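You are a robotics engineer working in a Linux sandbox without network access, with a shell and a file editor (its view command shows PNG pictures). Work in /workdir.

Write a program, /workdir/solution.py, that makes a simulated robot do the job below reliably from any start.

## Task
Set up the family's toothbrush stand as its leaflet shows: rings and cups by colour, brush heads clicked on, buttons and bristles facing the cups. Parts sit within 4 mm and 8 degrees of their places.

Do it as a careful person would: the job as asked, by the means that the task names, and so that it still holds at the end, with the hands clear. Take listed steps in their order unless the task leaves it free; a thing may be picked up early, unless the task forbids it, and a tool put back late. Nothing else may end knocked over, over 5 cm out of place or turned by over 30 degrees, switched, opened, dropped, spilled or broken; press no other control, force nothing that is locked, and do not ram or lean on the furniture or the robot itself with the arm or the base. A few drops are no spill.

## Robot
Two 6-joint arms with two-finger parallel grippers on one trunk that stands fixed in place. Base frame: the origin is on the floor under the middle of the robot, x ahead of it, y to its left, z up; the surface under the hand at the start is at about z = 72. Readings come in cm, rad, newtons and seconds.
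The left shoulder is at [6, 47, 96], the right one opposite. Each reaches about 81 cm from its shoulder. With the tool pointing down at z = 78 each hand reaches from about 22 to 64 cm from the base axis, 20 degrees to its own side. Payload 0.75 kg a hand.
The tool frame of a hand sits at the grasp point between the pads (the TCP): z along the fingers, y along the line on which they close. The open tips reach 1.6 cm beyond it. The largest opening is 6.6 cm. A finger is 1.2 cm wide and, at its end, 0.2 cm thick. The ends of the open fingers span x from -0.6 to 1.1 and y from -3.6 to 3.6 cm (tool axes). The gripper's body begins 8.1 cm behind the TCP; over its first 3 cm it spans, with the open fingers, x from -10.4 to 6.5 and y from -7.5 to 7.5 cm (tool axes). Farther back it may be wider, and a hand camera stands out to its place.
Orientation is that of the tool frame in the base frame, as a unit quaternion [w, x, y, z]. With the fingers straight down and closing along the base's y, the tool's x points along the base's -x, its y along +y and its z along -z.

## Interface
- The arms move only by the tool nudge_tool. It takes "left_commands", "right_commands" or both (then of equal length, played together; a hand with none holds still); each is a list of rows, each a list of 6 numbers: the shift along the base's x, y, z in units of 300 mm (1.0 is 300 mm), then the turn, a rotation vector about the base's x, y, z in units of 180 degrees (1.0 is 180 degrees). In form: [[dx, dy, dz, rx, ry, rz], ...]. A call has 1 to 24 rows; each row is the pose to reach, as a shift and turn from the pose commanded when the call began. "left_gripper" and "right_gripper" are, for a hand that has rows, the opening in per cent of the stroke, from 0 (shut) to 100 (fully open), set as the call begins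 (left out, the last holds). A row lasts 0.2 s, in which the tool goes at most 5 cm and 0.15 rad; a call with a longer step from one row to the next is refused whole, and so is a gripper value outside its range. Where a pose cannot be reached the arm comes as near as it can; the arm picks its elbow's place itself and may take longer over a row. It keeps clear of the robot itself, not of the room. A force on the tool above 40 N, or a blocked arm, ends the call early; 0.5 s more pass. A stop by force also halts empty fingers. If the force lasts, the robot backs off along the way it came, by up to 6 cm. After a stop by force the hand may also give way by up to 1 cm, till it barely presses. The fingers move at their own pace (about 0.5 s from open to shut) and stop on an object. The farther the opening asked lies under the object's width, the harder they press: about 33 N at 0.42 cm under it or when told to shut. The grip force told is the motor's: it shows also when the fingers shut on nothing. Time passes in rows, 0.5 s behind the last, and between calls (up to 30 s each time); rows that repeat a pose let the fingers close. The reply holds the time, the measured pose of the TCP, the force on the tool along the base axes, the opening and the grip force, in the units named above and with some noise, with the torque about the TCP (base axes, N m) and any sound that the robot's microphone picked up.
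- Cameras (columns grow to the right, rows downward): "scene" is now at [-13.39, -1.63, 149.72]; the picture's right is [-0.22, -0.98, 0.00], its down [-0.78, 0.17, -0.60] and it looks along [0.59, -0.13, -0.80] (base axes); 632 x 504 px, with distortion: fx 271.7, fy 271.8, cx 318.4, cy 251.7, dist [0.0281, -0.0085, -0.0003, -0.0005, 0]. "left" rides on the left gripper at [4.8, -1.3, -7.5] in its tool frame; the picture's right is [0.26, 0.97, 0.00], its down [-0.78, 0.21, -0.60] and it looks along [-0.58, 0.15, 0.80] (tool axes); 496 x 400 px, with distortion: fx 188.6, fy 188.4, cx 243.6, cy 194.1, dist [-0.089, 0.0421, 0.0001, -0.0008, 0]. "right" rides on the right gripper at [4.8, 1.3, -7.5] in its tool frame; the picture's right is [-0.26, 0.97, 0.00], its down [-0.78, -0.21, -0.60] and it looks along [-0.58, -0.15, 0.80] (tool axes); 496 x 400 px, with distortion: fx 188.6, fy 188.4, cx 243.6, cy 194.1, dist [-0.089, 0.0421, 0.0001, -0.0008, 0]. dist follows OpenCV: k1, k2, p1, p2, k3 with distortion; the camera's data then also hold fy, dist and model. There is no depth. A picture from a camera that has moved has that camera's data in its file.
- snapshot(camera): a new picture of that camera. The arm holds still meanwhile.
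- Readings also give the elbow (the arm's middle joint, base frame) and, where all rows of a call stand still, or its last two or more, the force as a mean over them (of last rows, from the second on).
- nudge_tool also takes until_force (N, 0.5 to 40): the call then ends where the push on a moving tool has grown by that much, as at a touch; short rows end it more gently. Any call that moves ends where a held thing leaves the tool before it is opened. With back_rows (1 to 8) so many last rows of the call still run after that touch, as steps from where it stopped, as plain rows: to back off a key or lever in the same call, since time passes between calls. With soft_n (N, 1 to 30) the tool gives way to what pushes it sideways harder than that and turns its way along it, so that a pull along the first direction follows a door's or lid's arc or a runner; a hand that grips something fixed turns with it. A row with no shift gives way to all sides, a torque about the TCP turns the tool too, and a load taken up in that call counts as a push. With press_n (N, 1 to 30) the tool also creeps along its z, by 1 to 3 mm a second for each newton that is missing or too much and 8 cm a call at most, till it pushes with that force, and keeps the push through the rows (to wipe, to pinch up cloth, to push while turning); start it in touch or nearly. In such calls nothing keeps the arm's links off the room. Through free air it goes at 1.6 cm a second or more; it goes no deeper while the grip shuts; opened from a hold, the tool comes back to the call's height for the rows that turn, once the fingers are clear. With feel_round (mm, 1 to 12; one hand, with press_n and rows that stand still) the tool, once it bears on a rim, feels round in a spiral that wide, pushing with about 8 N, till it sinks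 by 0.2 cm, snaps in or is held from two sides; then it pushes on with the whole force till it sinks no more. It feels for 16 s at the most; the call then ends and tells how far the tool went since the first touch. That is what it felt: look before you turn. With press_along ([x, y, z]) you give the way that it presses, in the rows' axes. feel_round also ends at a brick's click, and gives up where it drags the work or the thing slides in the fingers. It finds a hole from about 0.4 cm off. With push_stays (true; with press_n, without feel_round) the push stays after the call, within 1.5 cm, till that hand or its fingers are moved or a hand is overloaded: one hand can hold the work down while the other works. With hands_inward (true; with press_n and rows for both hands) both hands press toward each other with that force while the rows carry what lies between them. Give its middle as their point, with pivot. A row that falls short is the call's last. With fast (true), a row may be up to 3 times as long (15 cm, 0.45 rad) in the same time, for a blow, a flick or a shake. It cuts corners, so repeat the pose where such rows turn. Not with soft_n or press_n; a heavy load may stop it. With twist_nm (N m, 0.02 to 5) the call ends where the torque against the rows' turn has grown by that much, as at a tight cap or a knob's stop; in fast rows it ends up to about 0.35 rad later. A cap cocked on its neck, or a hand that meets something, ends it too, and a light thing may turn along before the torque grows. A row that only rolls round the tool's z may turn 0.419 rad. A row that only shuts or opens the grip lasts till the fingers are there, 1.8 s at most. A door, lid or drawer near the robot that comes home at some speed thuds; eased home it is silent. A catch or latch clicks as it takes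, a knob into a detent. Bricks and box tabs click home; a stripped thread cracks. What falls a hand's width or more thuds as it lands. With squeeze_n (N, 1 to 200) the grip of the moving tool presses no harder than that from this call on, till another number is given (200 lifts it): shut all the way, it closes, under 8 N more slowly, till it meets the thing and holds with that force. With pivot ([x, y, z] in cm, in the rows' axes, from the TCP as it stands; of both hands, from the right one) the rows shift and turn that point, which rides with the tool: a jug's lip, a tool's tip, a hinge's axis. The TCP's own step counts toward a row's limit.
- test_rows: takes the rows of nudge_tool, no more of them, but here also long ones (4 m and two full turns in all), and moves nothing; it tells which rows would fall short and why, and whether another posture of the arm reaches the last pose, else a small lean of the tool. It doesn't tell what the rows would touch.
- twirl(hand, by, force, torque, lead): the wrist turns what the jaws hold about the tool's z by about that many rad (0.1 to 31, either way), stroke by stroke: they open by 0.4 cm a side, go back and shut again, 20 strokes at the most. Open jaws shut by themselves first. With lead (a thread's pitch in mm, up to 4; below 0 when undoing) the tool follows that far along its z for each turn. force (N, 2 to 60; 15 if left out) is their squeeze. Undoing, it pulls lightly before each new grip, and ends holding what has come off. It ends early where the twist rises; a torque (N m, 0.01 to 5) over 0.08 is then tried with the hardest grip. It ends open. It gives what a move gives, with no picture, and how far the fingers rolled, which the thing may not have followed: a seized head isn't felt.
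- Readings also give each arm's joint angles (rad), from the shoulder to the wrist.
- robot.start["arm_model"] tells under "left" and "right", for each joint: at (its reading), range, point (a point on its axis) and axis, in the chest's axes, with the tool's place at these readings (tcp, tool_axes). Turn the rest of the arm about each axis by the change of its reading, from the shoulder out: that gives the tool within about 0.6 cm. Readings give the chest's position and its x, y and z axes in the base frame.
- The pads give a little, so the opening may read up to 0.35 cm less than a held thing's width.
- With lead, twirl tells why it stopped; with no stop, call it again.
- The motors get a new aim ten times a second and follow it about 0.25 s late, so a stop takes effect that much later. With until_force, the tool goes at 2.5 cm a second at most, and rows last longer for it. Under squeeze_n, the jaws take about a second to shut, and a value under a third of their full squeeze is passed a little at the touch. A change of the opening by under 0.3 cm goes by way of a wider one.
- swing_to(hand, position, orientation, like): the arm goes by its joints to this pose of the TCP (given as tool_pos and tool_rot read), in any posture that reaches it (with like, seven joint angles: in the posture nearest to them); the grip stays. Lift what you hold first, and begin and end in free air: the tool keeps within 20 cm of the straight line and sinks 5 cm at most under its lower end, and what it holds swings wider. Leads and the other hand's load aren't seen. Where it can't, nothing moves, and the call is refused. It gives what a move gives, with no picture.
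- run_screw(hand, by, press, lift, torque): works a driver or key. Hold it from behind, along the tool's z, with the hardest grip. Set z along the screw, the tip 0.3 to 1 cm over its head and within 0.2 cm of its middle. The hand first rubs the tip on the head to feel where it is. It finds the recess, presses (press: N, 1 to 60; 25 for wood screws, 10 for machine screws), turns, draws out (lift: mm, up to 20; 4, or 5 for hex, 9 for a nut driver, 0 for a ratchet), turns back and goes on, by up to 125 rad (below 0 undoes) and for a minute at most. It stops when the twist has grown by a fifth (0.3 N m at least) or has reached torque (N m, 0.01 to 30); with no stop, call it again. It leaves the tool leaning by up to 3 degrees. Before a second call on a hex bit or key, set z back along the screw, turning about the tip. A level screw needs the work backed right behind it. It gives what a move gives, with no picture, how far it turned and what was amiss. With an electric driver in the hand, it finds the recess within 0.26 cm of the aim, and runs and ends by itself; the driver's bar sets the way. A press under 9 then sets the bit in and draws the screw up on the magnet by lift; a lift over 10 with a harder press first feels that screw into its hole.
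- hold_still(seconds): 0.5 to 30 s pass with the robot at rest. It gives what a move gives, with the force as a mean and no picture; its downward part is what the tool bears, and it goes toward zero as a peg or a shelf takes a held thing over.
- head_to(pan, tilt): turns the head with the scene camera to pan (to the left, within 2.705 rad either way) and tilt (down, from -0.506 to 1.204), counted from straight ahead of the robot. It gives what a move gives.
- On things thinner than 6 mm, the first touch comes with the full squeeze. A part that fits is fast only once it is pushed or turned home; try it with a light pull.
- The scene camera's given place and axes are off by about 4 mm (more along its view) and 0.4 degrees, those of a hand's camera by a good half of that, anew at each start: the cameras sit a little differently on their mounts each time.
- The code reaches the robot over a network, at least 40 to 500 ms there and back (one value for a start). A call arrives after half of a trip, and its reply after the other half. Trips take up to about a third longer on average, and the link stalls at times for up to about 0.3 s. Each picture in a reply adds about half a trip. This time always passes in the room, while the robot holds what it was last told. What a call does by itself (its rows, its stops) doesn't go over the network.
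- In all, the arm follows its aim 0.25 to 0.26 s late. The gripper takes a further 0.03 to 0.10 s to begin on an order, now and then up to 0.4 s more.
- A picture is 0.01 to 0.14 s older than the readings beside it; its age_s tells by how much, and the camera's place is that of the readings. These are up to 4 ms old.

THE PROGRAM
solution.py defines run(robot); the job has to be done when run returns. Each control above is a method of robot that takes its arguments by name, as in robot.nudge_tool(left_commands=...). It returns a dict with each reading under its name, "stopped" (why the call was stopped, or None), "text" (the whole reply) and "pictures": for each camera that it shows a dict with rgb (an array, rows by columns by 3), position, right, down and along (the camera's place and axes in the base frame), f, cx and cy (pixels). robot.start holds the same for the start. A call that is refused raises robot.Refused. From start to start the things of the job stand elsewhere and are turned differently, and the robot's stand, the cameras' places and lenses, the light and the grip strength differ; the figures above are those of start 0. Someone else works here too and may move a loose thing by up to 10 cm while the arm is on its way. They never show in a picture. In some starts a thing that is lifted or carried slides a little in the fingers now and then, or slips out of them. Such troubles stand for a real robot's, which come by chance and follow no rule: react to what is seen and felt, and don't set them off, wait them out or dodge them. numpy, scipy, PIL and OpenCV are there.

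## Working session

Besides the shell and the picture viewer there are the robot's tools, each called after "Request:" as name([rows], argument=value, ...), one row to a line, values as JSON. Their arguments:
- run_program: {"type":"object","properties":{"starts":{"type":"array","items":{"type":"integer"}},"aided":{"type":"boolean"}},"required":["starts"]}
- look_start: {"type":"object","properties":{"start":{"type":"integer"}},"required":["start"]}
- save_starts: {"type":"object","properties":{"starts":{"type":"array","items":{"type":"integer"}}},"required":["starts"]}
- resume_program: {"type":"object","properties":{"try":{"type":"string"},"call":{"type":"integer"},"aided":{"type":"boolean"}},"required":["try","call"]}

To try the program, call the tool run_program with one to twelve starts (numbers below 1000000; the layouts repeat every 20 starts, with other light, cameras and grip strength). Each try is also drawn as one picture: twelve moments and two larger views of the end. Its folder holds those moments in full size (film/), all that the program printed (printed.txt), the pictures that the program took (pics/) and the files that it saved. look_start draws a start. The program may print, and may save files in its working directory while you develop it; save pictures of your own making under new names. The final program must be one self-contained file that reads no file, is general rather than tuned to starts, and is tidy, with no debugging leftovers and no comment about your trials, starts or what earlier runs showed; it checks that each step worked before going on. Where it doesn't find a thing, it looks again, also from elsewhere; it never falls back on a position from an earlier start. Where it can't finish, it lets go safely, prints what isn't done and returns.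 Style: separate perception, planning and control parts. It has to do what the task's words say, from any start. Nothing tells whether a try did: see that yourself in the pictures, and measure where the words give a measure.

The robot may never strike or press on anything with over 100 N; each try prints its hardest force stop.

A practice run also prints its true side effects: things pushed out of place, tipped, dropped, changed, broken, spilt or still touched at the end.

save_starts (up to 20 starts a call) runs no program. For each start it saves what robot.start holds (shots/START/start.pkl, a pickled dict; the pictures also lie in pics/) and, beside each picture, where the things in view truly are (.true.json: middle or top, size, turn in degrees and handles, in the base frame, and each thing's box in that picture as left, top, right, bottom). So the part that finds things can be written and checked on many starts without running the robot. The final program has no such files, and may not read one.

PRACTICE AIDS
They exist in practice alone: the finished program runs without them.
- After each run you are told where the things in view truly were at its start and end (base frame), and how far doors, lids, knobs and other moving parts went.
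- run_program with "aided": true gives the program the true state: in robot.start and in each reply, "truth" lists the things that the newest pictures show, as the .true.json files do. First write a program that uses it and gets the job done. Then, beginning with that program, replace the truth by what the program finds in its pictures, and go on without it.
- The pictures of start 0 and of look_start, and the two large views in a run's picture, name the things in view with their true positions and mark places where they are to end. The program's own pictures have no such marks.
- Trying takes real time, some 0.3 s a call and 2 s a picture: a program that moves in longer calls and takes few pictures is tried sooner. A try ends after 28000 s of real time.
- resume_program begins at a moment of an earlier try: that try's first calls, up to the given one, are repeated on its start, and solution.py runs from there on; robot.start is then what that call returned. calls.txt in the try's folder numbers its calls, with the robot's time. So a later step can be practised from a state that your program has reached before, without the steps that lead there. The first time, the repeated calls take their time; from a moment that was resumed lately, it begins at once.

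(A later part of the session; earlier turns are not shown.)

View /workdir/pics/a.png

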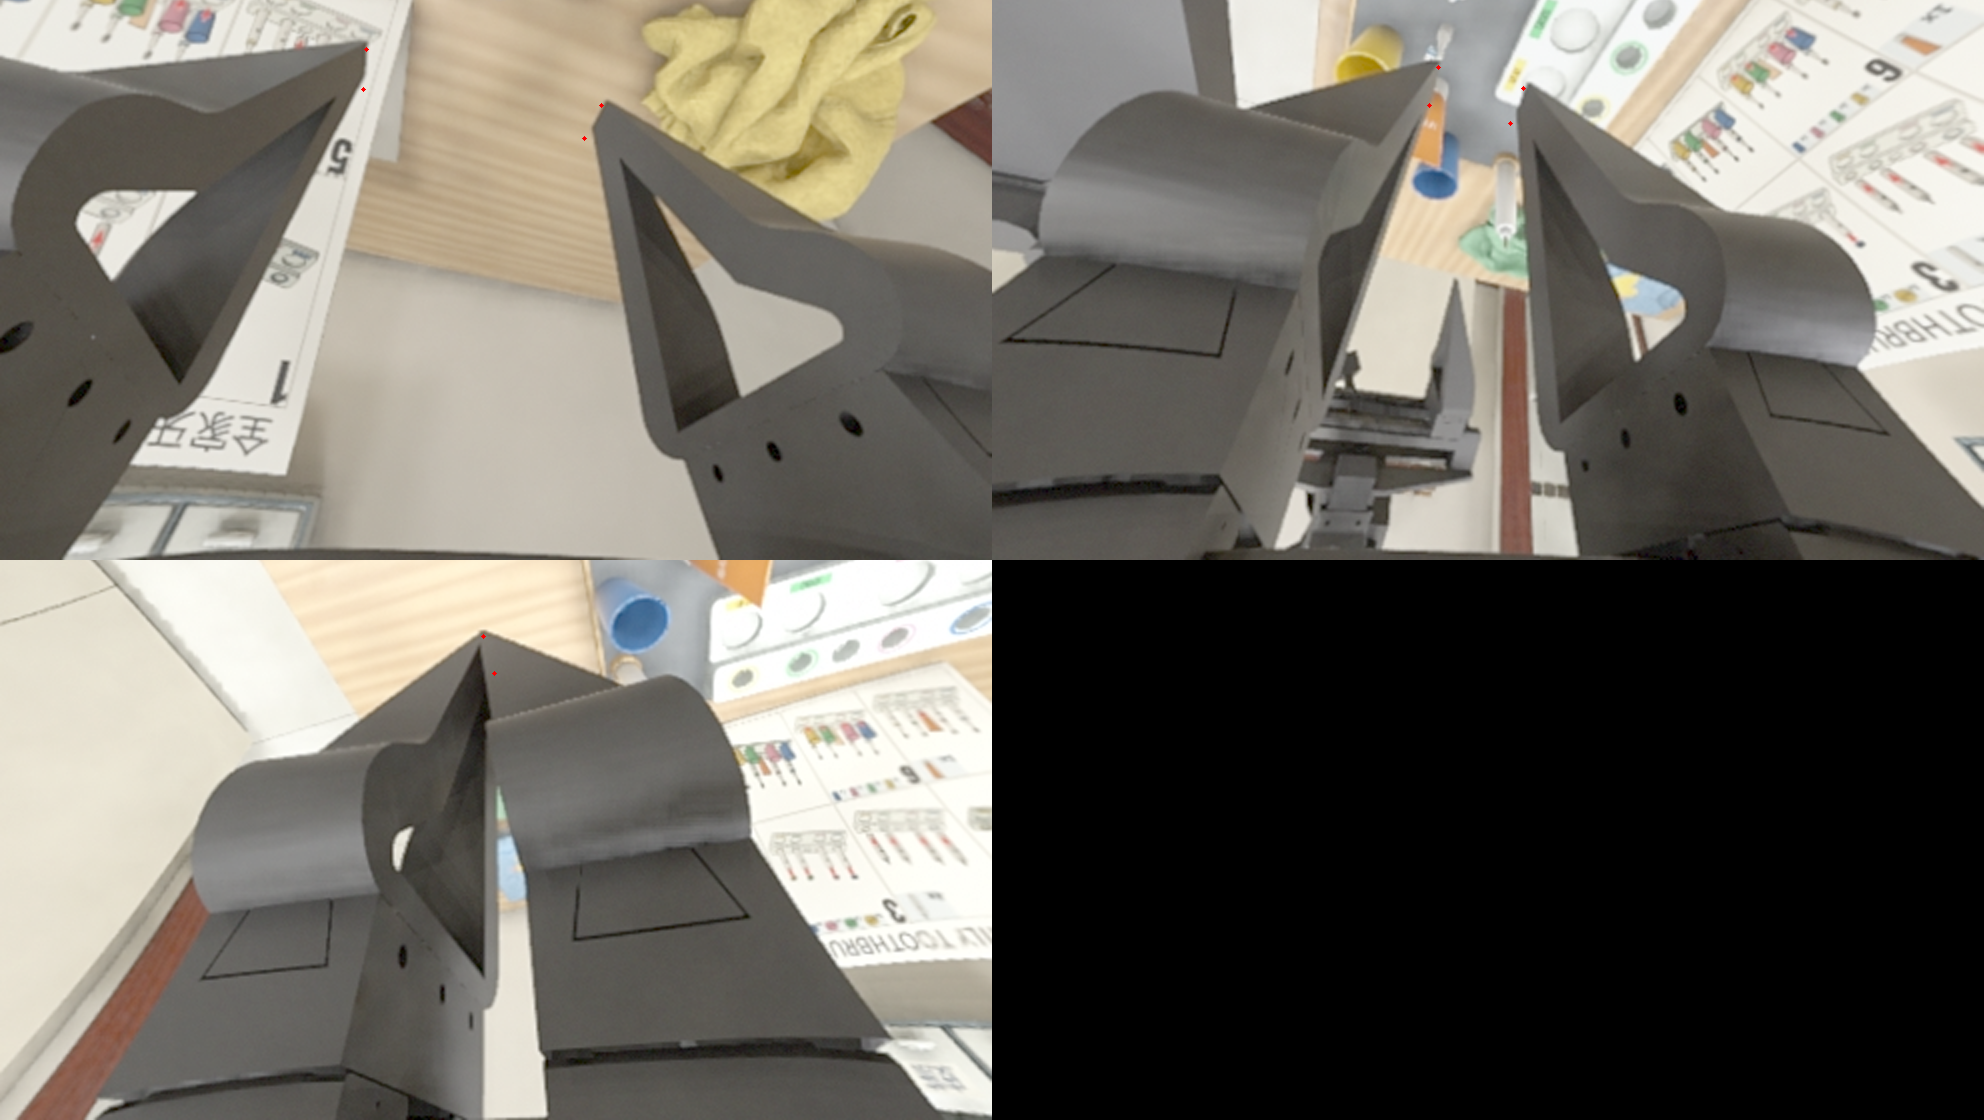

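```bash
cd /workdir; ls -la . src dev; wc -l src/* dev/*.py
```

```text
.:
total 52
drwxr-xr-x  8 agent agent 4096 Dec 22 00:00 .
drwxr-xr-x 22 root  root  4096 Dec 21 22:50 ..
drwxr-xr-x  2 agent agent 4096 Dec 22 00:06 dev
-rw-r--r--  1 agent agent  700 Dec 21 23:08 mont.py
drwxr-xr-x  2 agent agent 4096 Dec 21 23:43 pics
drwxr-xr-x 11 agent agent 4096 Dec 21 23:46 runs
drwxr-xr-x 22 agent agent 4096 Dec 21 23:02 shots
-rw-r--r--  1 agent agent 4799 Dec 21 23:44 solution.py
drwxr-xr-x  2 agent agent 4096 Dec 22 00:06 src
drwxr-xr-x  3 agent agent 4096 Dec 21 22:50 start0
-rw-r--r--  1 agent agent  806 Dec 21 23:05 tab.py

dev:
total 42520
drwxr-xr-x 2 agent agent     4096 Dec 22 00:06 .
drwxr-xr-x 8 agent agent     4096 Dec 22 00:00 ..
-rw-r--r-- 1 agent agent     5155 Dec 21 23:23 ba.py
-rw-r--r-- 1 agent agent     2733 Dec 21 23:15 base.py
-rw-r--r-- 1 agent agent 43480610 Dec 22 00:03 cal0.pkl
-rw-r--r-- 1 agent agent     1663 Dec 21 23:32 fit1.py
-rw-r--r-- 1 agent agent     1661 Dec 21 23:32 fit2.py
-rw-r--r-- 1 agent agent     2794 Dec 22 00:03 lib.py
-rw-r--r-- 1 agent agent      600 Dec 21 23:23 mo.py
-rw-r--r-- 1 agent agent      888 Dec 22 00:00 t1.py
-rw-r--r-- 1 agent agent     1080 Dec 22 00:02 t2.py
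-rw-r--r-- 1 agent agent      715 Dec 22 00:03 t3.py
-rw-r--r-- 1 agent agent      618 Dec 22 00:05 t4.py
-rw-r--r-- 1 agent agent      683 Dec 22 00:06 t5.py

src:
total 48
drwxr-xr-x 2 agent agent 4096 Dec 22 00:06 .
drwxr-xr-x 8 agent agent 4096 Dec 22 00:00 ..
-rw-r--r-- 1 agent agent  311 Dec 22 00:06 a_head.py
-rw-r--r-- 1 agent agent 4911 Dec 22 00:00 b_geometry.py
-rw-r--r-- 1 agent agent 6826 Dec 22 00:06 bb_shapes.py
-rw-r--r-- 1 agent agent 8975 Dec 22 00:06 c_camera.py
-rw-r--r-- 1 agent agent 7860 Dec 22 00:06 d_fit.py
   11 src/a_head.py
  140 src/b_geometry.py
  123 src/bb_shapes.py
  180 src/c_camera.py
  135 src/d_fit.py
   85 dev/ba.py
   54 dev/base.py
   26 dev/fit1.py
   27 dev/fit2.py
   47 dev/lib.py
   12 dev/mo.py
   17 dev/t1.py
   19 dev/t2.py
   11 dev/t3.py
    6 dev/t4.py
   12 dev/t5.py
  905 total
```

```bash
cd /workdir; cat src/a_head.py src/b_geometry.py src/bb_shapes.py
```

```text
"""Sets up the family toothbrush stand: handles, name rings, brush heads, toothpaste, cups.

Lengths are in cm and angles in rad.  A pose is a 4 x 4 matrix in the base frame.
"""
import itertools
from functools import cached_property

import cv2
import numpy as np
from scipy.spatial.transform import Rotation


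# ======================================================================================
# Geometry and kinematics
# ======================================================================================

UP = np.array([0.0, 0.0, 1.0])
SIDES = ("left", "right")
rad = np.radians


def unit(v):
    return v / np.maximum(np.linalg.norm(v, axis=-1, keepdims=True), 1e-12)


def wrap(angle):
    return (angle + np.pi) % (2 * np.pi) - np.pi


def rotation(vector):
    return cv2.Rodrigues(np.asarray(vector, float))[0]


def rotation_vector(matrix):
    return Rotation.from_matrix(matrix).as_rotvec()


def make_pose(position=(0, 0, 0), turn=None):
    pose = np.eye(4)
    pose[:3, 3] = position
    if turn is not None:
        pose[:3, :3] = turn
    return pose


def upright(position, yaw=0.0):
    return make_pose(position, rotation(UP * yaw))


def inverse(pose):
    return make_pose(-pose[:3, :3].T @ pose[:3, 3], pose[:3, :3].T)


def apply(pose, points):
    return np.asarray(points) @ pose[:3, :3].T + pose[:3, 3]


def shifted(pose, shift):
    return make_pose(pose[:3, 3] + shift, pose[:3, :3])


def twist(six):
    return make_pose(six[:3], rotation(six[3:]))


def difference(goal, pose):
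    """Shift and turn, in the base's axes, that take pose to goal."""
    return np.r_[goal[:3, 3] - pose[:3, 3], rotation_vector(goal[:3, :3] @ pose[:3, :3].T)]


def between(a, b, share):
    step = difference(b, a) * share
    return make_pose(a[:3, 3] + step[:3], rotation(step[3:]) @ a[:3, :3])


def yaw_of(pose):
    return np.arctan2(pose[1, 0] - pose[0, 1], pose[0, 0] + pose[1, 1])


def lean_of(pose):
    return np.arccos(np.clip(pose[2, 2], -1, 1))


def hand_turn(heading, tilt):
    """Tool axes with the fingers tilted from straight down toward a compass heading."""
    return rotation(UP * heading) @ rotation([0, -tilt, 0]) @ np.diag([-1.0, 1.0, -1.0])


class Chain:
    """Kinematics of one arm: three joints to a spherical wrist."""

    JOINTS = [0, 1, 3, 4, 5, 6]

    def __init__(self, model, chest):
        self.at = np.array(model["at"])[self.JOINTS]
        self.limits = np.array(model["range"])[self.JOINTS]
        self.points = apply(chest, np.array(model["point"])[self.JOINTS])
        self.axes = unit(np.array(model["axis"])[self.JOINTS]) @ chest[:3, :3].T
        axes = Rotation.from_matrix(np.array(model["tool_axes"]).T).as_matrix()
        self.tool = chest @ make_pose(model["tcp"], axes)
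        self.tool, self.points, self.axes = self.frames(np.zeros(6))
        self.at = np.zeros(6)
        self.shoulder = self.points[1]

    def frames(self, q):
        """The tool's pose, and a point on and the direction of each joint's axis."""
        turn, shift = np.eye(3), np.zeros(3)
        points, axes = np.empty((6, 3)), np.empty((6, 3))
        for i in range(6):
            points[i], axes[i] = turn @ self.points[i] + shift, turn @ self.axes[i]
            step = rotation(axes[i] * (q[i] - self.at[i]))
            turn, shift = step @ turn, step @ (shift - points[i]) + points[i]
        return make_pose(shift, turn) @ self.tool, points, axes

    def forward(self, q):
        return self.frames(q)[0]

    def jacobian(self, q, point):
        _, points, axes = self.frames(q)
        return np.vstack([np.cross(axes, point - points).T, axes.T])

    def solve(self, pose):
        """Joint angles for a tool pose with the elbow up and the wrist bent down, or None."""
        upper, fore = self.points[2] - self.shoulder, self.points[4] - self.points[2]
        a, b = np.linalg.norm(upper), np.linalg.norm(fore)
        wrist = apply(pose @ inverse(self.tool), self.points[4]) - self.shoulder
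        span = np.linalg.norm(wrist)
        if not abs(a - b) + 1 < span < a + b - 0.01:
            return None
        heading = np.arctan2(wrist[1], wrist[0])
        bend = np.arccos((span ** 2 - a * a - b * b) / (2 * a * b))
        upper_pitch = np.arccos(wrist[2] / span) - np.arctan2(b * np.sin(bend), a + b * np.cos(bend))
        lead = np.arctan2(upper[0], upper[2])
        q2, q3 = upper_pitch - lead, bend + lead
        local = (rotation(UP * heading) @ rotation([0, q2 + q3, 0])).T @ pose[:3, :3]
        q = np.array([heading, q2, q3, np.arctan2(local[1, 2], local[0, 2]),
                      np.arccos(np.clip(local[2, 2], -1, 1)), np.arctan2(local[2, 1], -local[2, 0])])
        return q * np.sign(self.axes.sum(axis=1))

    def refine(self, pose, q):
        """The exact joint angles for a pose that lies close to the one of q."""
        for _ in range(8):
            now = self.forward(q)
            error = difference(pose, now)
            if np.abs(error).max() < 1e-5:
                break
            jacobian = self.jacobian(q, now[:3, 3])
            jacobian[3:] *= 20
            error[3:] *= 20
            q = q + np.linalg.solve(jacobian.T @ jacobian + 1e-2 * np.eye(6), jacobian.T @ error)
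        return q


# ======================================================================================
# The shapes of the parts and of the gripper
# ======================================================================================

def circle(centre, radius, count=36):
    """Points of a level circle, and their tangents."""
    angle = (np.arange(count) + 0.5) * 2 * np.pi / count
    spoke = np.c_[np.cos(angle), np.sin(angle), np.zeros(count)]
    return centre + radius * spoke, np.cross(UP, spoke)


def line(a, b, count):
    a, b = np.array(a, float), np.array(b, float)
    share = (np.arange(count)[:, None] + 0.5) / count
    return a + (b - a) * share, np.tile(unit(b - a), (count, 1))


def join(curves):
    return tuple(np.vstack(part) for part in zip(*curves))


class Shape:
    """A stack of oval sections along z, with its foot at the origin and its front toward +x.

    A section is (z, radius) or (z, half depth, half width, forward offset).  rims are the
    circles (z, radius) and seams the straight lines that show as edges besides the outline.
    """

    def __init__(self, kind, sections, rims=(), seams=(), bore=None, step=0.25):
        self.kind, self.bore = kind, bore
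        self.sections = np.array([s if len(s) == 4 else (s[0], s[1], s[1], 0) for s in sections], float)
        self.height = self.sections[-1, 0]
        self.radius = (self.sections[:, 1:3].max(axis=1) + np.abs(self.sections[:, 3])).max()
        self.middle = UP * self.height / 2
        self.extent = np.hypot(self.radius, self.height / 2)
        rows, slopes = [], []
        for low, high in zip(self.sections, self.sections[1:]):
            if high[0] - low[0] > 0.3:
                count = max(3, int((high[0] - low[0]) / step))
                rows += [low + (high - low) * (i + 0.7) / (count + 0.4) for i in range(count)]
                slopes += [(high - low) / (high[0] - low[0])] * count
        self.rows, self.slopes = np.array(rows), np.array(slopes)
        self.creases = join([circle(UP * z, r, int(16 + 14 * r)) for z, r in rims] + [line(*s) for s in seams])
        self.cloud = self.skin(np.linspace(0, self.height, int(self.height / 0.6) + 2), int(4 + 7 * self.radius))

    def section_at(self, z):
        return [np.interp(z, self.sections[:, 0], self.sections[:, i]) for i in (1, 2, 3)]

    def skin(self, heights, count):
        angle = np.arange(count) * 2 * np.pi / count
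        depth, width, offset = (v[:, None] for v in self.section_at(np.asarray(heights)))
        x, y = offset + depth * np.cos(angle), width * np.sin(angle)
        return np.stack([x, y, np.asarray(heights)[:, None] + 0 * x], -1).reshape(-1, 3)

    def distance(self, points):
        """About how far points lie outside the shape, taken as filled."""
        z = points[..., 2]
        best = np.inf
        for level in (z, z - 0.8):
            level = np.clip(level, 0, self.height)
            depth, width, offset = self.section_at(level)
            x, y = points[..., 0] - offset, points[..., 1]
            side = np.hypot(x, y) * (1 - 1 / np.maximum(np.hypot(x / depth, y / width), 1e-6))
            side = np.where(side > 0, np.minimum(side, np.hypot(x, np.maximum(np.abs(y) - width, 0))), side)
            gap = np.abs(z - level)
            best = np.minimum(best, np.where(gap > 0, np.hypot(np.maximum(side, 0), gap), side))
        return best

    def contains(self, points, skin=0.04):
        z = points[..., 2]
        depth, width, offset = self.section_at(z)
        x, y = points[..., 0] - offset, points[..., 1]
        solid = (z > skin) & (z < self.height - skin) & (np.hypot(x / (depth - skin), y / (width - skin)) < 1)
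        if self.bore:
            solid &= np.hypot(x, y) > np.interp(z, *zip(*self.bore)) + skin * (z > self.bore[0][0])
        return solid

    def hides(self, points, eye):
        """Which of the points the shape hides from the eye; both in the shape's frame."""
        way = unit(eye - points)
        reach = 2 * self.extent * np.linspace(0.1, 1, 40) ** 2
        if np.linalg.norm(points - self.middle, axis=1).max() > self.extent + 0.5:
            level = np.maximum((way[:, :2] ** 2).sum(axis=1), 1e-6)
            nearest = np.clip(-(points[:, :2] * way[:, :2]).sum(axis=1) / level, 0, None)
            reach = nearest[:, None] + np.linspace(-1, 1, 15) * self.radius / np.sqrt(level)[:, None]
            reach = np.clip(reach, 0.15, np.linalg.norm(eye - points, axis=1)[:, None])
        return self.contains(points[:, None] + way[:, None] * np.atleast_2d(reach)[..., None]).any(axis=1)

    def outline(self, eye):
        """Where the sight lines from the eye graze the shape: points and tangents."""
        z, depth, width, offset = self.rows.T
        _, d_depth, d_width, d_offset = self.slopes.T
        angle = np.linspace(0, 2 * np.pi, 49)[:, None]
        cos, sin, rise = np.cos(angle), np.sin(angle), eye[2] - z
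        facing = (width * cos * (eye[0] - offset - depth * cos - (d_offset + d_depth * cos) * rise)
                  + depth * sin * (eye[1] - width * sin - d_width * sin * rise))
        k, i = np.nonzero(facing[:-1] * facing[1:] < 0)
        at = (k + facing[k, i] / (facing[k, i] - facing[k + 1, i])) * 2 * np.pi / 48
        cos, sin = np.cos(at), np.sin(at)
        points = np.c_[offset[i] + depth[i] * cos, width[i] * sin, z[i]]
        return points, unit(np.c_[d_offset[i] + d_depth[i] * cos, d_width[i] * sin, np.ones(len(i))])

    def edges(self, eye):
        points, tangents = join([self.outline(eye), self.creases])
        seen = ~self.hides(points, eye)
        return points[seen], tangents[seen]


SHOULDER, NECK_TOP, BUTTON = 11.7, 12.65, np.array([1.3, 0.0, 8.3])
HANDLE = Shape("handle", [(0, 1.27), (8, 1.27), (10.4, 1.22), (SHOULDER - 0.1, 1.15), (SHOULDER, 1.1), (SHOULDER + 0.01, 0.66),
                          (NECK_TOP - 0.1, 0.66), (NECK_TOP, 0.56), (NECK_TOP + 0.01, 0.18), (14.4, 0.18)],
               rims=[(0.03, 1.26), (SHOULDER - 0.05, 1.14), (SHOULDER + 0.02, 0.66), (NECK_TOP - 0.05, 0.63)])
RING = Shape("ring", [(0, 1.16), (0.9, 1.16)], rims=[(0.02, 1.15), (0.88, 1.15), (0.8, 0.72)],
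             bore=[(0, 0.72), (0.8, 0.72), (0.9, 0.82)], step=0.2)
HEAD = Shape("head", [(0, 0.69), (1.85, 0.69), (3, 0.54), (4.1, 0.33), (5.3, 0.29), (5.5, 0.8, 0.5, 0.5), (5.75, 0.85, 0.56, 0.5),
                      (7.2, 0.85, 0.56, 0.5), (7.45, 0.8, 0.4, 0.5), (7.6, 0.25, 0.25, 0)], rims=[(0.02, 0.68)], step=0.2)
CAP = 2.2
TUBE = Shape("tube", [(0, 1.5), (CAP, 1.5), (4, 1.42, 1.56, 0), (8, 0.92, 1.9, 0), (12.7, 0.1, 2.25, 0)],
             rims=[(0.02, 1.49), (CAP, 1.5)], seams=[((0, -2.1, 12.7), (0, 2.1, 12.7), 16)], step=0.35)
CUP = Shape("cup", [(0, 2.25), (7.8, 2.9)], rims=[(0.02, 2.24), (7.77, 2.9), (7.8, 2.72)],
            bore=[(0.3, -1), (0.31, 2.1), (7.8, 2.72)], step=0.3)
```

```bash
cd /workdir; cat src/c_camera.py src/d_fit.py dev/lib.py dev/mo.py
```

```text
# ======================================================================================
# Perception: cameras and their calibration
# ======================================================================================

def given_pose(picture):
    axes = np.array([picture["right"], picture["down"], picture["along"]], float).T
    return make_pose(picture["position"], Rotation.from_matrix(axes).as_matrix())


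class Eye:
    """A camera and the errors of its given pose: its seat and, on an arm, the joints' zeros."""

    def __init__(self, picture, chain=None, tool=None):
        self.chain = chain
        self.mount = inverse(tool) @ given_pose(picture) if chain else None
        self.errors = np.zeros(12 if chain else 6)
        self.spread = np.array([0.15] * 3 + [0.004] * 3 + [0.04] * 6 if chain else [0.4] * 3 + [0.007] * 3)

    @property
    def zeros(self):
        return self.errors[6:]

    @property
    def seat(self):
        """The camera's true pose in the tool frame."""
        return self.mount @ twist(self.errors[:6])


class View:
    """One picture, with its lens model and its corrected pose."""

    def __init__(self, picture, eye, joints=None, opening=None):
        self.rgb = np.ascontiguousarray(picture["rgb"], np.uint8)
        self.eye, self.opening, self.given = eye, opening, given_pose(picture)
        self.focal = picture["f"]
        self.matrix = np.array([[picture["f"], 0, picture["cx"]],
                                [0, picture.get("fy", picture["f"]), picture["cy"]], [0, 0, 1.0]])
        self.distortion = np.array(picture.get("dist", np.zeros(5)), float)
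        self.joints = eye.chain.refine(self.given @ inverse(eye.mount), joints) if eye.chain else None
        self.features = None
        self.doubt = 0.03 if eye.chain else 0.15
        self.update()

    def update(self):
        eye = self.eye
        if eye.chain:
            self.tool = eye.chain.forward(self.joints + eye.zeros)
            self.pose = self.tool @ eye.seat
        else:
            self.pose = self.given @ twist(eye.errors)
        self.position = self.pose[:3, 3]

    def sensitivity(self):
        """How the camera shifts and turns with each of its eye's errors."""
        seat = np.kron(np.eye(2), self.pose[:3, :3])
        if not self.eye.chain:
            return seat
        return np.hstack([seat, self.eye.chain.jacobian(self.joints + self.eye.zeros, self.position)])

    def project(self, points):
        """Pixels of points; those behind or far beside the camera land outside the picture."""
        local = (np.asarray(points) - self.position) @ self.pose[:3, :3]
        depth = np.maximum(local[..., 2], 1e-3)
        x, y = np.clip(local[..., 0] / depth, -3, 3), np.clip(local[..., 1] / depth, -3, 3)
        k1, k2, p1, p2, k3 = self.distortion
        r2 = x * x + y * y
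        near = np.minimum(r2, 3.5)
        gain = 1 + near * (k1 + near * (k2 + near * k3))
        u = x * gain + 2 * p1 * x * y + p2 * (r2 + 2 * x * x)
        v = y * gain + p1 * (r2 + 2 * y * y) + 2 * p2 * x * y
        return np.stack([self.matrix[0, 0] * u + self.matrix[0, 2], self.matrix[1, 1] * v + self.matrix[1, 2]], -1)

    def local_rays(self, pixels):
        pixels = np.asarray(pixels, float).reshape(-1, 1, 2)
        flat = cv2.undistortPointsIter(pixels, self.matrix, self.distortion, None, None, (3, 25, 1e-8))
        return unit(np.c_[flat.reshape(-1, 2), np.ones(len(pixels))])

    def rays(self, pixels):
        return self.local_rays(pixels) @ self.pose[:3, :3].T

    def on_level(self, pixels, z):
        rays = self.rays(pixels)
        return self.position + rays * ((z - self.position[2]) / np.minimum(rays[:, 2:], -1e-3))

    def shows(self, pixels):
        """Which pixels lie in the picture and clear of the camera's own fingers."""
        height, width = self.rgb.shape[:2]
        u, v = np.rint(pixels[..., 0]).astype(int), np.rint(pixels[..., 1]).astype(int)
        inside = (u >= 2) & (v >= 2) & (u < width - 2) & (v < height - 2)
        return inside & ~self.blocked[np.clip(v, 0, height - 1), np.clip(u, 0, width - 1)]

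    @cached_property
    def blocked(self):
        mask = np.zeros(self.rgb.shape[:2], np.uint8)
        if self.eye.chain:
            for corners in finger_pieces(self.opening):
                wires = [np.linspace(a, b, 8) for a, b in itertools.combinations(corners, 2)]
                local = apply(inverse(self.eye.seat), np.vstack(wires))
                local = local[local[:, 2] > 0.3 * np.linalg.norm(local, axis=1)]
                if len(local) > 2:
                    hull = cv2.convexHull((local[:, :2] / local[:, 2:]).astype(np.float32))[:, 0]
                    rim = np.linspace(hull, np.roll(hull, -1, axis=0), 6, axis=1).reshape(-1, 2)
                    pixels = self.project(apply(self.pose, np.c_[rim, np.ones(len(rim))]))
                    cv2.fillPoly(mask, [np.rint(pixels).astype(np.int32)], 1)
        return cv2.dilate(mask, np.ones((5, 5))) > 0

    @cached_property
    def gradients(self):
        smooth = cv2.GaussianBlur(self.rgb.astype(np.float32), (0, 0), 0.5)
        return [cv2.Scharr(smooth, cv2.CV_32F, dx, 1 - dx, scale=1 / 32) for dx in (1, 0)]


class Calibration:
    """Finds the eyes' errors from features that several pictures share."""

    def __init__(self, eyes):
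        self.eyes = list(eyes)
        self.views, self.pairs = [], []
        self.sift = cv2.SIFT_create(nfeatures=900, contrastThreshold=0.012)

    def add(self, view, partners=None):
        gray = cv2.cvtColor(view.rgb, cv2.COLOR_RGB2GRAY)
        mask = cv2.erode((~view.blocked).astype(np.uint8), np.ones((9, 9))) if view.eye.chain else None
        keys, words = self.sift.detectAndCompute(gray, mask)
        if words is None or len(keys) < 10:
            return
        rays = view.local_rays(np.array([k.pt for k in keys]) - 0.25)
        noise = np.maximum(1.0, np.array([k.size for k in keys]) / 4) * 0.3 / view.focal * np.sqrt(rays[:, 2] ** 3)
        view.features = rays, np.sqrt(words / words.sum(axis=1, keepdims=True)), noise
        alike = sorted(self.views, key=lambda v: -v.pose[:3, 2] @ view.pose[:3, 2]
                       + np.linalg.norm(v.position - view.position) / 60)
        for other in alike[:partners]:
            if np.linalg.norm(other.position - view.position) > 2.5:
                self.match(view, other)
        self.views.append(view)

    def match(self, a, b):
        likeness = a.features[1] @ b.features[1].T
        rows, best = np.arange(len(likeness)), likeness.argmax(axis=1)
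        mutual = likeness.argmax(axis=0)[best] == rows
        first = 1.0001 - likeness[rows, best]
        likeness[rows, best] = 0
        good = mutual & (first < 0.6 * (1.0001 - likeness.max(axis=1)))
        i, j = rows[good], best[good]
        if len(i) >= 12:
            self.pairs.append((a, b, a.features[0][i], b.features[0][j], np.hypot(a.features[2][i], b.features[2][j])))

    def solve(self, slack=60.0):
        """Makes matched rays meet; slack is the first tolerance, in units of the features' noise."""
        ends = np.cumsum([len(e.errors) for e in self.eyes])
        part = {e: slice(end - len(e.errors), end) for e, end in zip(self.eyes, ends)}
        prior = np.concatenate([e.spread for e in self.eyes]) ** -2.0
        for step in range(int(np.log(slack) / np.log(1.3)) + 6):
            scale = max(1.5, slack / 1.3 ** step)
            errors = np.concatenate([e.errors for e in self.eyes])
            hessian, gradient, agreeing = np.diag(prior), prior * errors, dict.fromkeys(self.eyes, 0)
            moves = {v: v.sensitivity() for v in self.views}
            for a, b, rays_a, rays_b, noise in self.pairs:
                ra, rb, base = rays_a @ a.pose[:3, :3].T, rays_b @ b.pose[:3, :3].T, b.position - a.position
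                normal_a, normal_b, cross = np.cross(base, ra), np.cross(rb, base), np.cross(ra, rb)
                norm = np.sqrt((normal_a ** 2 + normal_b ** 2).sum(axis=1) / 2 + 0.01 * base @ base) * noise
                miss = cross @ base / norm
                rows = np.zeros((len(miss), len(errors)))
                along = cross - np.outer(cross @ base, base) / (base @ base)
                rows[:, part[a.eye]] += np.c_[-along, np.cross(ra, normal_b)] @ moves[a]
                rows[:, part[b.eye]] += np.c_[along, np.cross(rb, normal_a)] @ moves[b]
                rows /= norm[:, None]
                weight = 0.3 / (1 + (miss / scale) ** 2) ** 2 / max(1.0, scale / 4) ** 2
                hessian += rows.T @ (rows * weight[:, None])
                gradient += rows.T @ (miss * weight)
                for eye in {a.eye, b.eye}:
                    agreeing[eye] += int((np.abs(miss) < 2).sum())
            errors -= np.linalg.solve(hessian, gradient)
            for eye in self.eyes:
                eye.errors = errors[part[eye]].copy()
            for view in self.views:
                view.update()
        return agreeing


# ======================================================================================
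# Perception: fitting a shape's edges to pictures
# ======================================================================================

def sample(image, pixels, method=cv2.INTER_LINEAR):
    grid = np.asarray(pixels, np.float32)
    flat = grid.reshape(-1, 2)
    padded = np.resize(flat, (-(-len(flat) // 512) * 512 or 512, 2)).reshape(-1, 512, 2)
    values = cv2.remap(image, padded, None, method, borderMode=cv2.BORDER_REPLICATE)
    return values.reshape(padded.size // 2, -1)[:len(flat)].reshape(grid.shape[:-1] + image.shape[2:])


def freedom(shift, turn, axes=np.eye(3)):
    """The expected shifts and turns along and about three axes, as columns of six numbers."""
    columns = np.kron(np.eye(2), axes) * np.r_[np.broadcast_to(shift, 3), np.broadcast_to(turn, 3)]
    return columns[:, np.abs(columns).sum(axis=0) > 0]


class Traces:
    """The picture edges found across each edge point of a shape, in one view."""

    STEP = 0.5

    def __init__(self, view, shape, pose, pivot, columns, reach, screens):
        points, tangents = shape.edges(apply(inverse(pose), view.position))
        points, tangents = apply(pose, points), tangents @ pose[:3, :3].T
        pixels = view.project(points)
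        seen = view.shows(pixels)
        for screen in screens:
            if seen.any():
                seen[seen] = ~screen.hides(points[seen], view.position)
        points, tangents, self.pixels = points[seen], tangents[seen], pixels[seen]
        self.count, self.points = len(points), points
        if self.count < 6:
            return
        along = unit(view.project(points + 0.01 * tangents) - self.pixels)
        self.normals = along[:, ::-1] * [1, -1]
        slope = np.stack([((view.project(points + 0.01 * axis) - self.pixels) * self.normals).sum(axis=1) / 0.01
                          for axis in np.eye(3)], -1)
        spoke = points - pose[:3, 3]
        spoke -= 0.9 * np.outer(spoke @ pose[:3, 2] - getattr(shape, "height", 0) / 2, pose[:3, 2])
        outward = np.sign((slope * spoke).sum(axis=1))
        self.rows = np.c_[slope, np.cross(points - pivot, slope)] @ columns
        self.nuisance = np.c_[slope * view.doubt, outward * 0.2]
        reach = np.clip(reach * np.median(np.linalg.norm(self.rows, axis=1)), 2, 40)
        self.offsets = np.arange(-int(reach / self.STEP) - 1, int(reach / self.STEP) + 2) * self.STEP
        spots = self.pixels[:, None] + self.normals[:, None] * self.offsets[:, None]
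        gx, gy = (sample(g, spots, cv2.INTER_CUBIC) for g in view.gradients)
        across = np.linalg.norm(gx * self.normals[:, :1, None] + gy * self.normals[:, 1:, None], axis=2)
        slant = np.linalg.norm(gx * along[:, :1, None] + gy * along[:, 1:, None], axis=2)
        left, mid, right = across[:, :-2], across[:, 1:-1], across[:, 2:]
        peak = (mid >= left) & (mid > right) & view.shows(spots[:, 1:-1])
        clean = np.maximum(mid - 1.2 * slant[:, 1:-1] - 1.5, 0) * peak
        self.strength = clean / (clean + 5)
        self.places = self.offsets[1:-1] + self.STEP * (right - left) / np.maximum(2 * (2 * mid - left - right), 1e-6) * peak

    def table(self, width):
        """For each point and each offset, how well a picture edge lies there."""
        table = self.strength.copy()
        for k in range(1, min(int(2.5 * width / self.STEP) + 1, table.shape[1])):
            fall = np.exp(-0.5 * (k * self.STEP / width) ** 2)
            table[:, k:] = np.maximum(table[:, k:], self.strength[:, :-k] * fall)
            table[:, :-k] = np.maximum(table[:, :-k], self.strength[:, k:] * fall)
        return np.pad(table, ((0, 0), (1, 1)))

    def score(self, table, trials):
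        index = np.clip(np.rint((trials @ self.rows.T - self.offsets[0]) / self.STEP), 0, table.shape[1] - 1)
        return table[np.arange(self.count), index.astype(int)].sum(axis=1)

    def nearest(self, expected, width):
        """The edge that best answers each point: its offset and its weight."""
        merit = self.strength * np.exp(-0.5 * ((self.places - expected[:, None]) / width) ** 2)
        best = (np.arange(self.count), merit.argmax(axis=1))
        return self.places[best], merit[best]


class Fit:
    """Moves a shape, within its freedom, till its edges lie on those in the views."""

    def __init__(self, shape, pose, views, columns, pivot=None, screens=(), search=True):
        self.pose, self.support, self.count = pose, 0.0, 0
        self.spread = np.linalg.norm(columns[:3], axis=1).max()
        pivot = apply(pose, shape.middle) if pivot is None else np.asarray(pivot)
        value = np.zeros(columns.shape[1])
        for reach in ((2.5, 0.6) if search else ()) + (0, 0, 0):
            traces = [Traces(v, shape, self.pose, pivot + columns[:3] @ value, columns, reach, screens) for v in views]
            self.traces = [t for t in traces if t.count >= 6]
            if not self.traces:
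                self.pose, self.support, self.count = pose, 0.0, 0
                return
            value = value + (self.search(value, reach / 2.5) if reach else self.settle(value))
            move = columns @ value
            self.pose = make_pose(pivot + move[:3], rotation(move[3:])) @ make_pose(-pivot) @ pose
        self.value = value
        self.covariance = columns @ np.linalg.inv(self.hessian) @ columns.T
        self.spread = np.sqrt(np.linalg.eigvalsh(self.covariance[:3, :3])[-1])

    def search(self, value, size):
        """Random trials round the best few so far, in ever closer rounds."""
        chance = np.random.default_rng(0)
        best = np.zeros((1, len(value)))
        scale = np.median(np.concatenate([np.linalg.norm(t.rows, axis=1) for t in self.traces]))
        sway = np.sqrt(np.mean(np.vstack([t.rows for t in self.traces]) ** 2, axis=0))
        for share in (1.2, 0.4, 0.2, 0.1, 0.05):
            width = float(np.clip(0.2 * share * size * scale, 0.6, 2.0))
            steps = np.minimum(size, share * size * scale / np.maximum(sway, 1e-6)) if share < 1 else share * size
            trials = np.repeat(best, 500 // len(best) * (3 if share > 1 else 1), axis=0)
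            trials = np.vstack([best, trials + chance.normal(size=trials.shape) * steps])
            merit = sum(t.score(t.table(width), trials) for t in self.traces) / sum(t.count for t in self.traces)
            merit -= 0.008 * ((trials + value) ** 2).sum(axis=1)
            best = trials[np.argsort(-merit)[:12]]
        return best[0]

    def settle(self, value):
        """Weighted least squares; each view may be off as a whole by its doubt."""
        step, slips = np.zeros(len(value)), [np.zeros(4) for _ in self.traces]
        for width in (1.3, 0.9, 0.7):
            hessian, gradient, parts, self.merits = np.eye(len(value)), -value.copy(), [], []
            for trace, slip in zip(self.traces, slips):
                place, weight = trace.nearest(trace.rows @ step + trace.nuisance @ slip, width)
                self.merits.append(weight)
                weight = weight / 0.6 ** 2
                own = np.linalg.inv(np.eye(4) + trace.nuisance.T @ (trace.nuisance * weight[:, None]))
                shared = trace.rows.T @ (trace.nuisance * weight[:, None])
                pull = trace.nuisance.T @ (place * weight)
                hessian += trace.rows.T @ (trace.rows * weight[:, None]) - shared @ own @ shared.T
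                gradient += trace.rows.T @ (place * weight) - shared @ own @ pull
                parts.append((own, shared, pull))
            step = np.linalg.solve(hessian, gradient)
            slips = [own @ (pull - shared.T @ step) for own, shared, pull in parts]
        self.hessian, self.count = hessian, sum(t.count for t in self.traces)
        self.support = float(np.concatenate(self.merits).mean())
        return step
import glob,pickle,sys,time
sys.path.insert(0,'/workdir/dev')
for _f in sorted(glob.glob('/workdir/src/*.py')): exec(compile(open(_f).read(),_f,'exec'))
from mo import montage
np.set_printoptions(precision=3,suppress=True,linewidth=170)
def setup(st):
    chest=make_pose(st['chest position'],np.array(st['chest axes']).T)
    chains={s:Chain(st['arm_model'][s],chest) for s in SIDES}
    eyes={s:Eye(st['pictures'][s],chains[s],chains[s].forward(np.array(st['arm_model'][s]['at'])[Chain.JOINTS])) for s in SIDES}
    eyes['scene']=Eye(st['pictures']['scene'])
    return chains,eyes
def old_views(path,eyes=None):
    L=pickle.load(open(path+'/log.pkl','rb'));V=[]
    for k,s,p,R,r in L:
        if k=='start':
            st=r;last=r;off=p
            if eyes is None: chains,eyes=setup(st)
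        if k=='go':last=r
        if k=='snap':
            v=View(r['pictures'][s],eyes[s],None if s=='scene' else np.array(last[s+'_joint angles'])[Chain.JOINTS],last.get(s+'_opening'));v.side=s;V.append(v)
    for s in SIDES:
        W=[v for v in V if v.side==s]
        m=np.percentile([v.rgb.max(2) for v in W],70,axis=0)<85
        for v in W:v.blocked=m
    return st,off,eyes,V
def ortho(v,c,w,h,ppc=60,normal=None):
    """picture resampled on the vertical plane through c facing the camera; returns BGR with cm ticks"""
    c=np.array(c,float);d=v.position-c;d[2]=0;d=unit(d) if normal is None else np.array(normal,float);s=np.cross(UP,d)
    xs=(np.arange(int(w*ppc))-w*ppc/2)/ppc;zs=-(np.arange(int(h*ppc))-h*ppc/2)/ppc
    P=c+xs[None,:,None]*s+zs[:,None,None]*UP
    uv=v.project(P).astype(np.float32);im=cv2.remap(v.rgb[...,::-1].copy(),uv[...,0],uv[...,1],cv2.INTER_CUBIC)
    for z in np.arange(np.ceil((c[2]-h/2)*2),(c[2]+h/2)*2)/2:
        y=int(round((c[2]+h/2-z)*ppc));cv2.line(im,(0,y),(12,y),(0,0,255))
        if z==int(z):cv2.putText(im,'%d'%z,(14,y+4),0,.4,(0,0,255))
    for x in np.arange(-int(w),int(w)+1)/2:
        u=int(round((x+w/2)*ppc));cv2.line(im,(u,im.shape[0]-(16 if x==0 else 8)),(u,im.shape[0]),(0,0,255))
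    return im
def plan(v,c,w,h,ppc=30):
    c=np.array(c,float);ys=-(np.arange(int(w*ppc))-w*ppc/2)/ppc;xs=-(np.arange(int(h*ppc))-h*ppc/2)/ppc
    P=c+ys[None,:,None]*np.array([0,1,0])+xs[:,None,None]*np.array([1,0,0])
    uv=v.project(P).astype(np.float32);im=cv2.remap(v.rgb[...,::-1].copy(),uv[...,0],uv[...,1],cv2.INTER_CUBIC)
    k=1 if w<20 else 2 if w<50 else 5
    for x in np.arange(np.ceil((c[0]-h/2)/k),(c[0]+h/2)/k)*k:
        y=int(round((c[0]+h/2-x)*ppc));cv2.line(im,(0,y),(12,y),(0,0,255));cv2.putText(im,'%d'%x,(14,y+4),0,.4,(0,0,255))
    for x in np.arange(np.ceil((c[1]-w/2)/k),(c[1]+w/2)/k)*k:
        u=int(round((c[1]+w/2-x)*ppc));cv2.line(im,(u,0),(u,10),(0,0,255));cv2.putText(im,'%d'%x,(u-6,22),0,.4,(0,0,255))
    return im
import cv2,numpy as np,sys
def montage(ims,out,cols=3,scale=1,labels=None):
    T=[]
    for i,im in enumerate(ims):
        im=np.ascontiguousarray(im)
        if scale!=1: im=cv2.resize(im,None,fx=scale,fy=scale,interpolation=cv2.INTER_CUBIC)
        if labels: cv2.putText(im,str(labels[i]),(4,16),0,.55,(0,0,255),2)
        T.append(im)
    h=max(t.shape[0] for t in T);w=max(t.shape[1] for t in T)
    T=[np.pad(t,((0,h-t.shape[0]),(0,w-t.shape[1]),(0,0))) for t in T]
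    while len(T)%cols:T.append(T[0]*0)
    cv2.imwrite(out,np.vstack([np.hstack(T[i:i+cols]) for i in range(0,len(T),cols)]))
```

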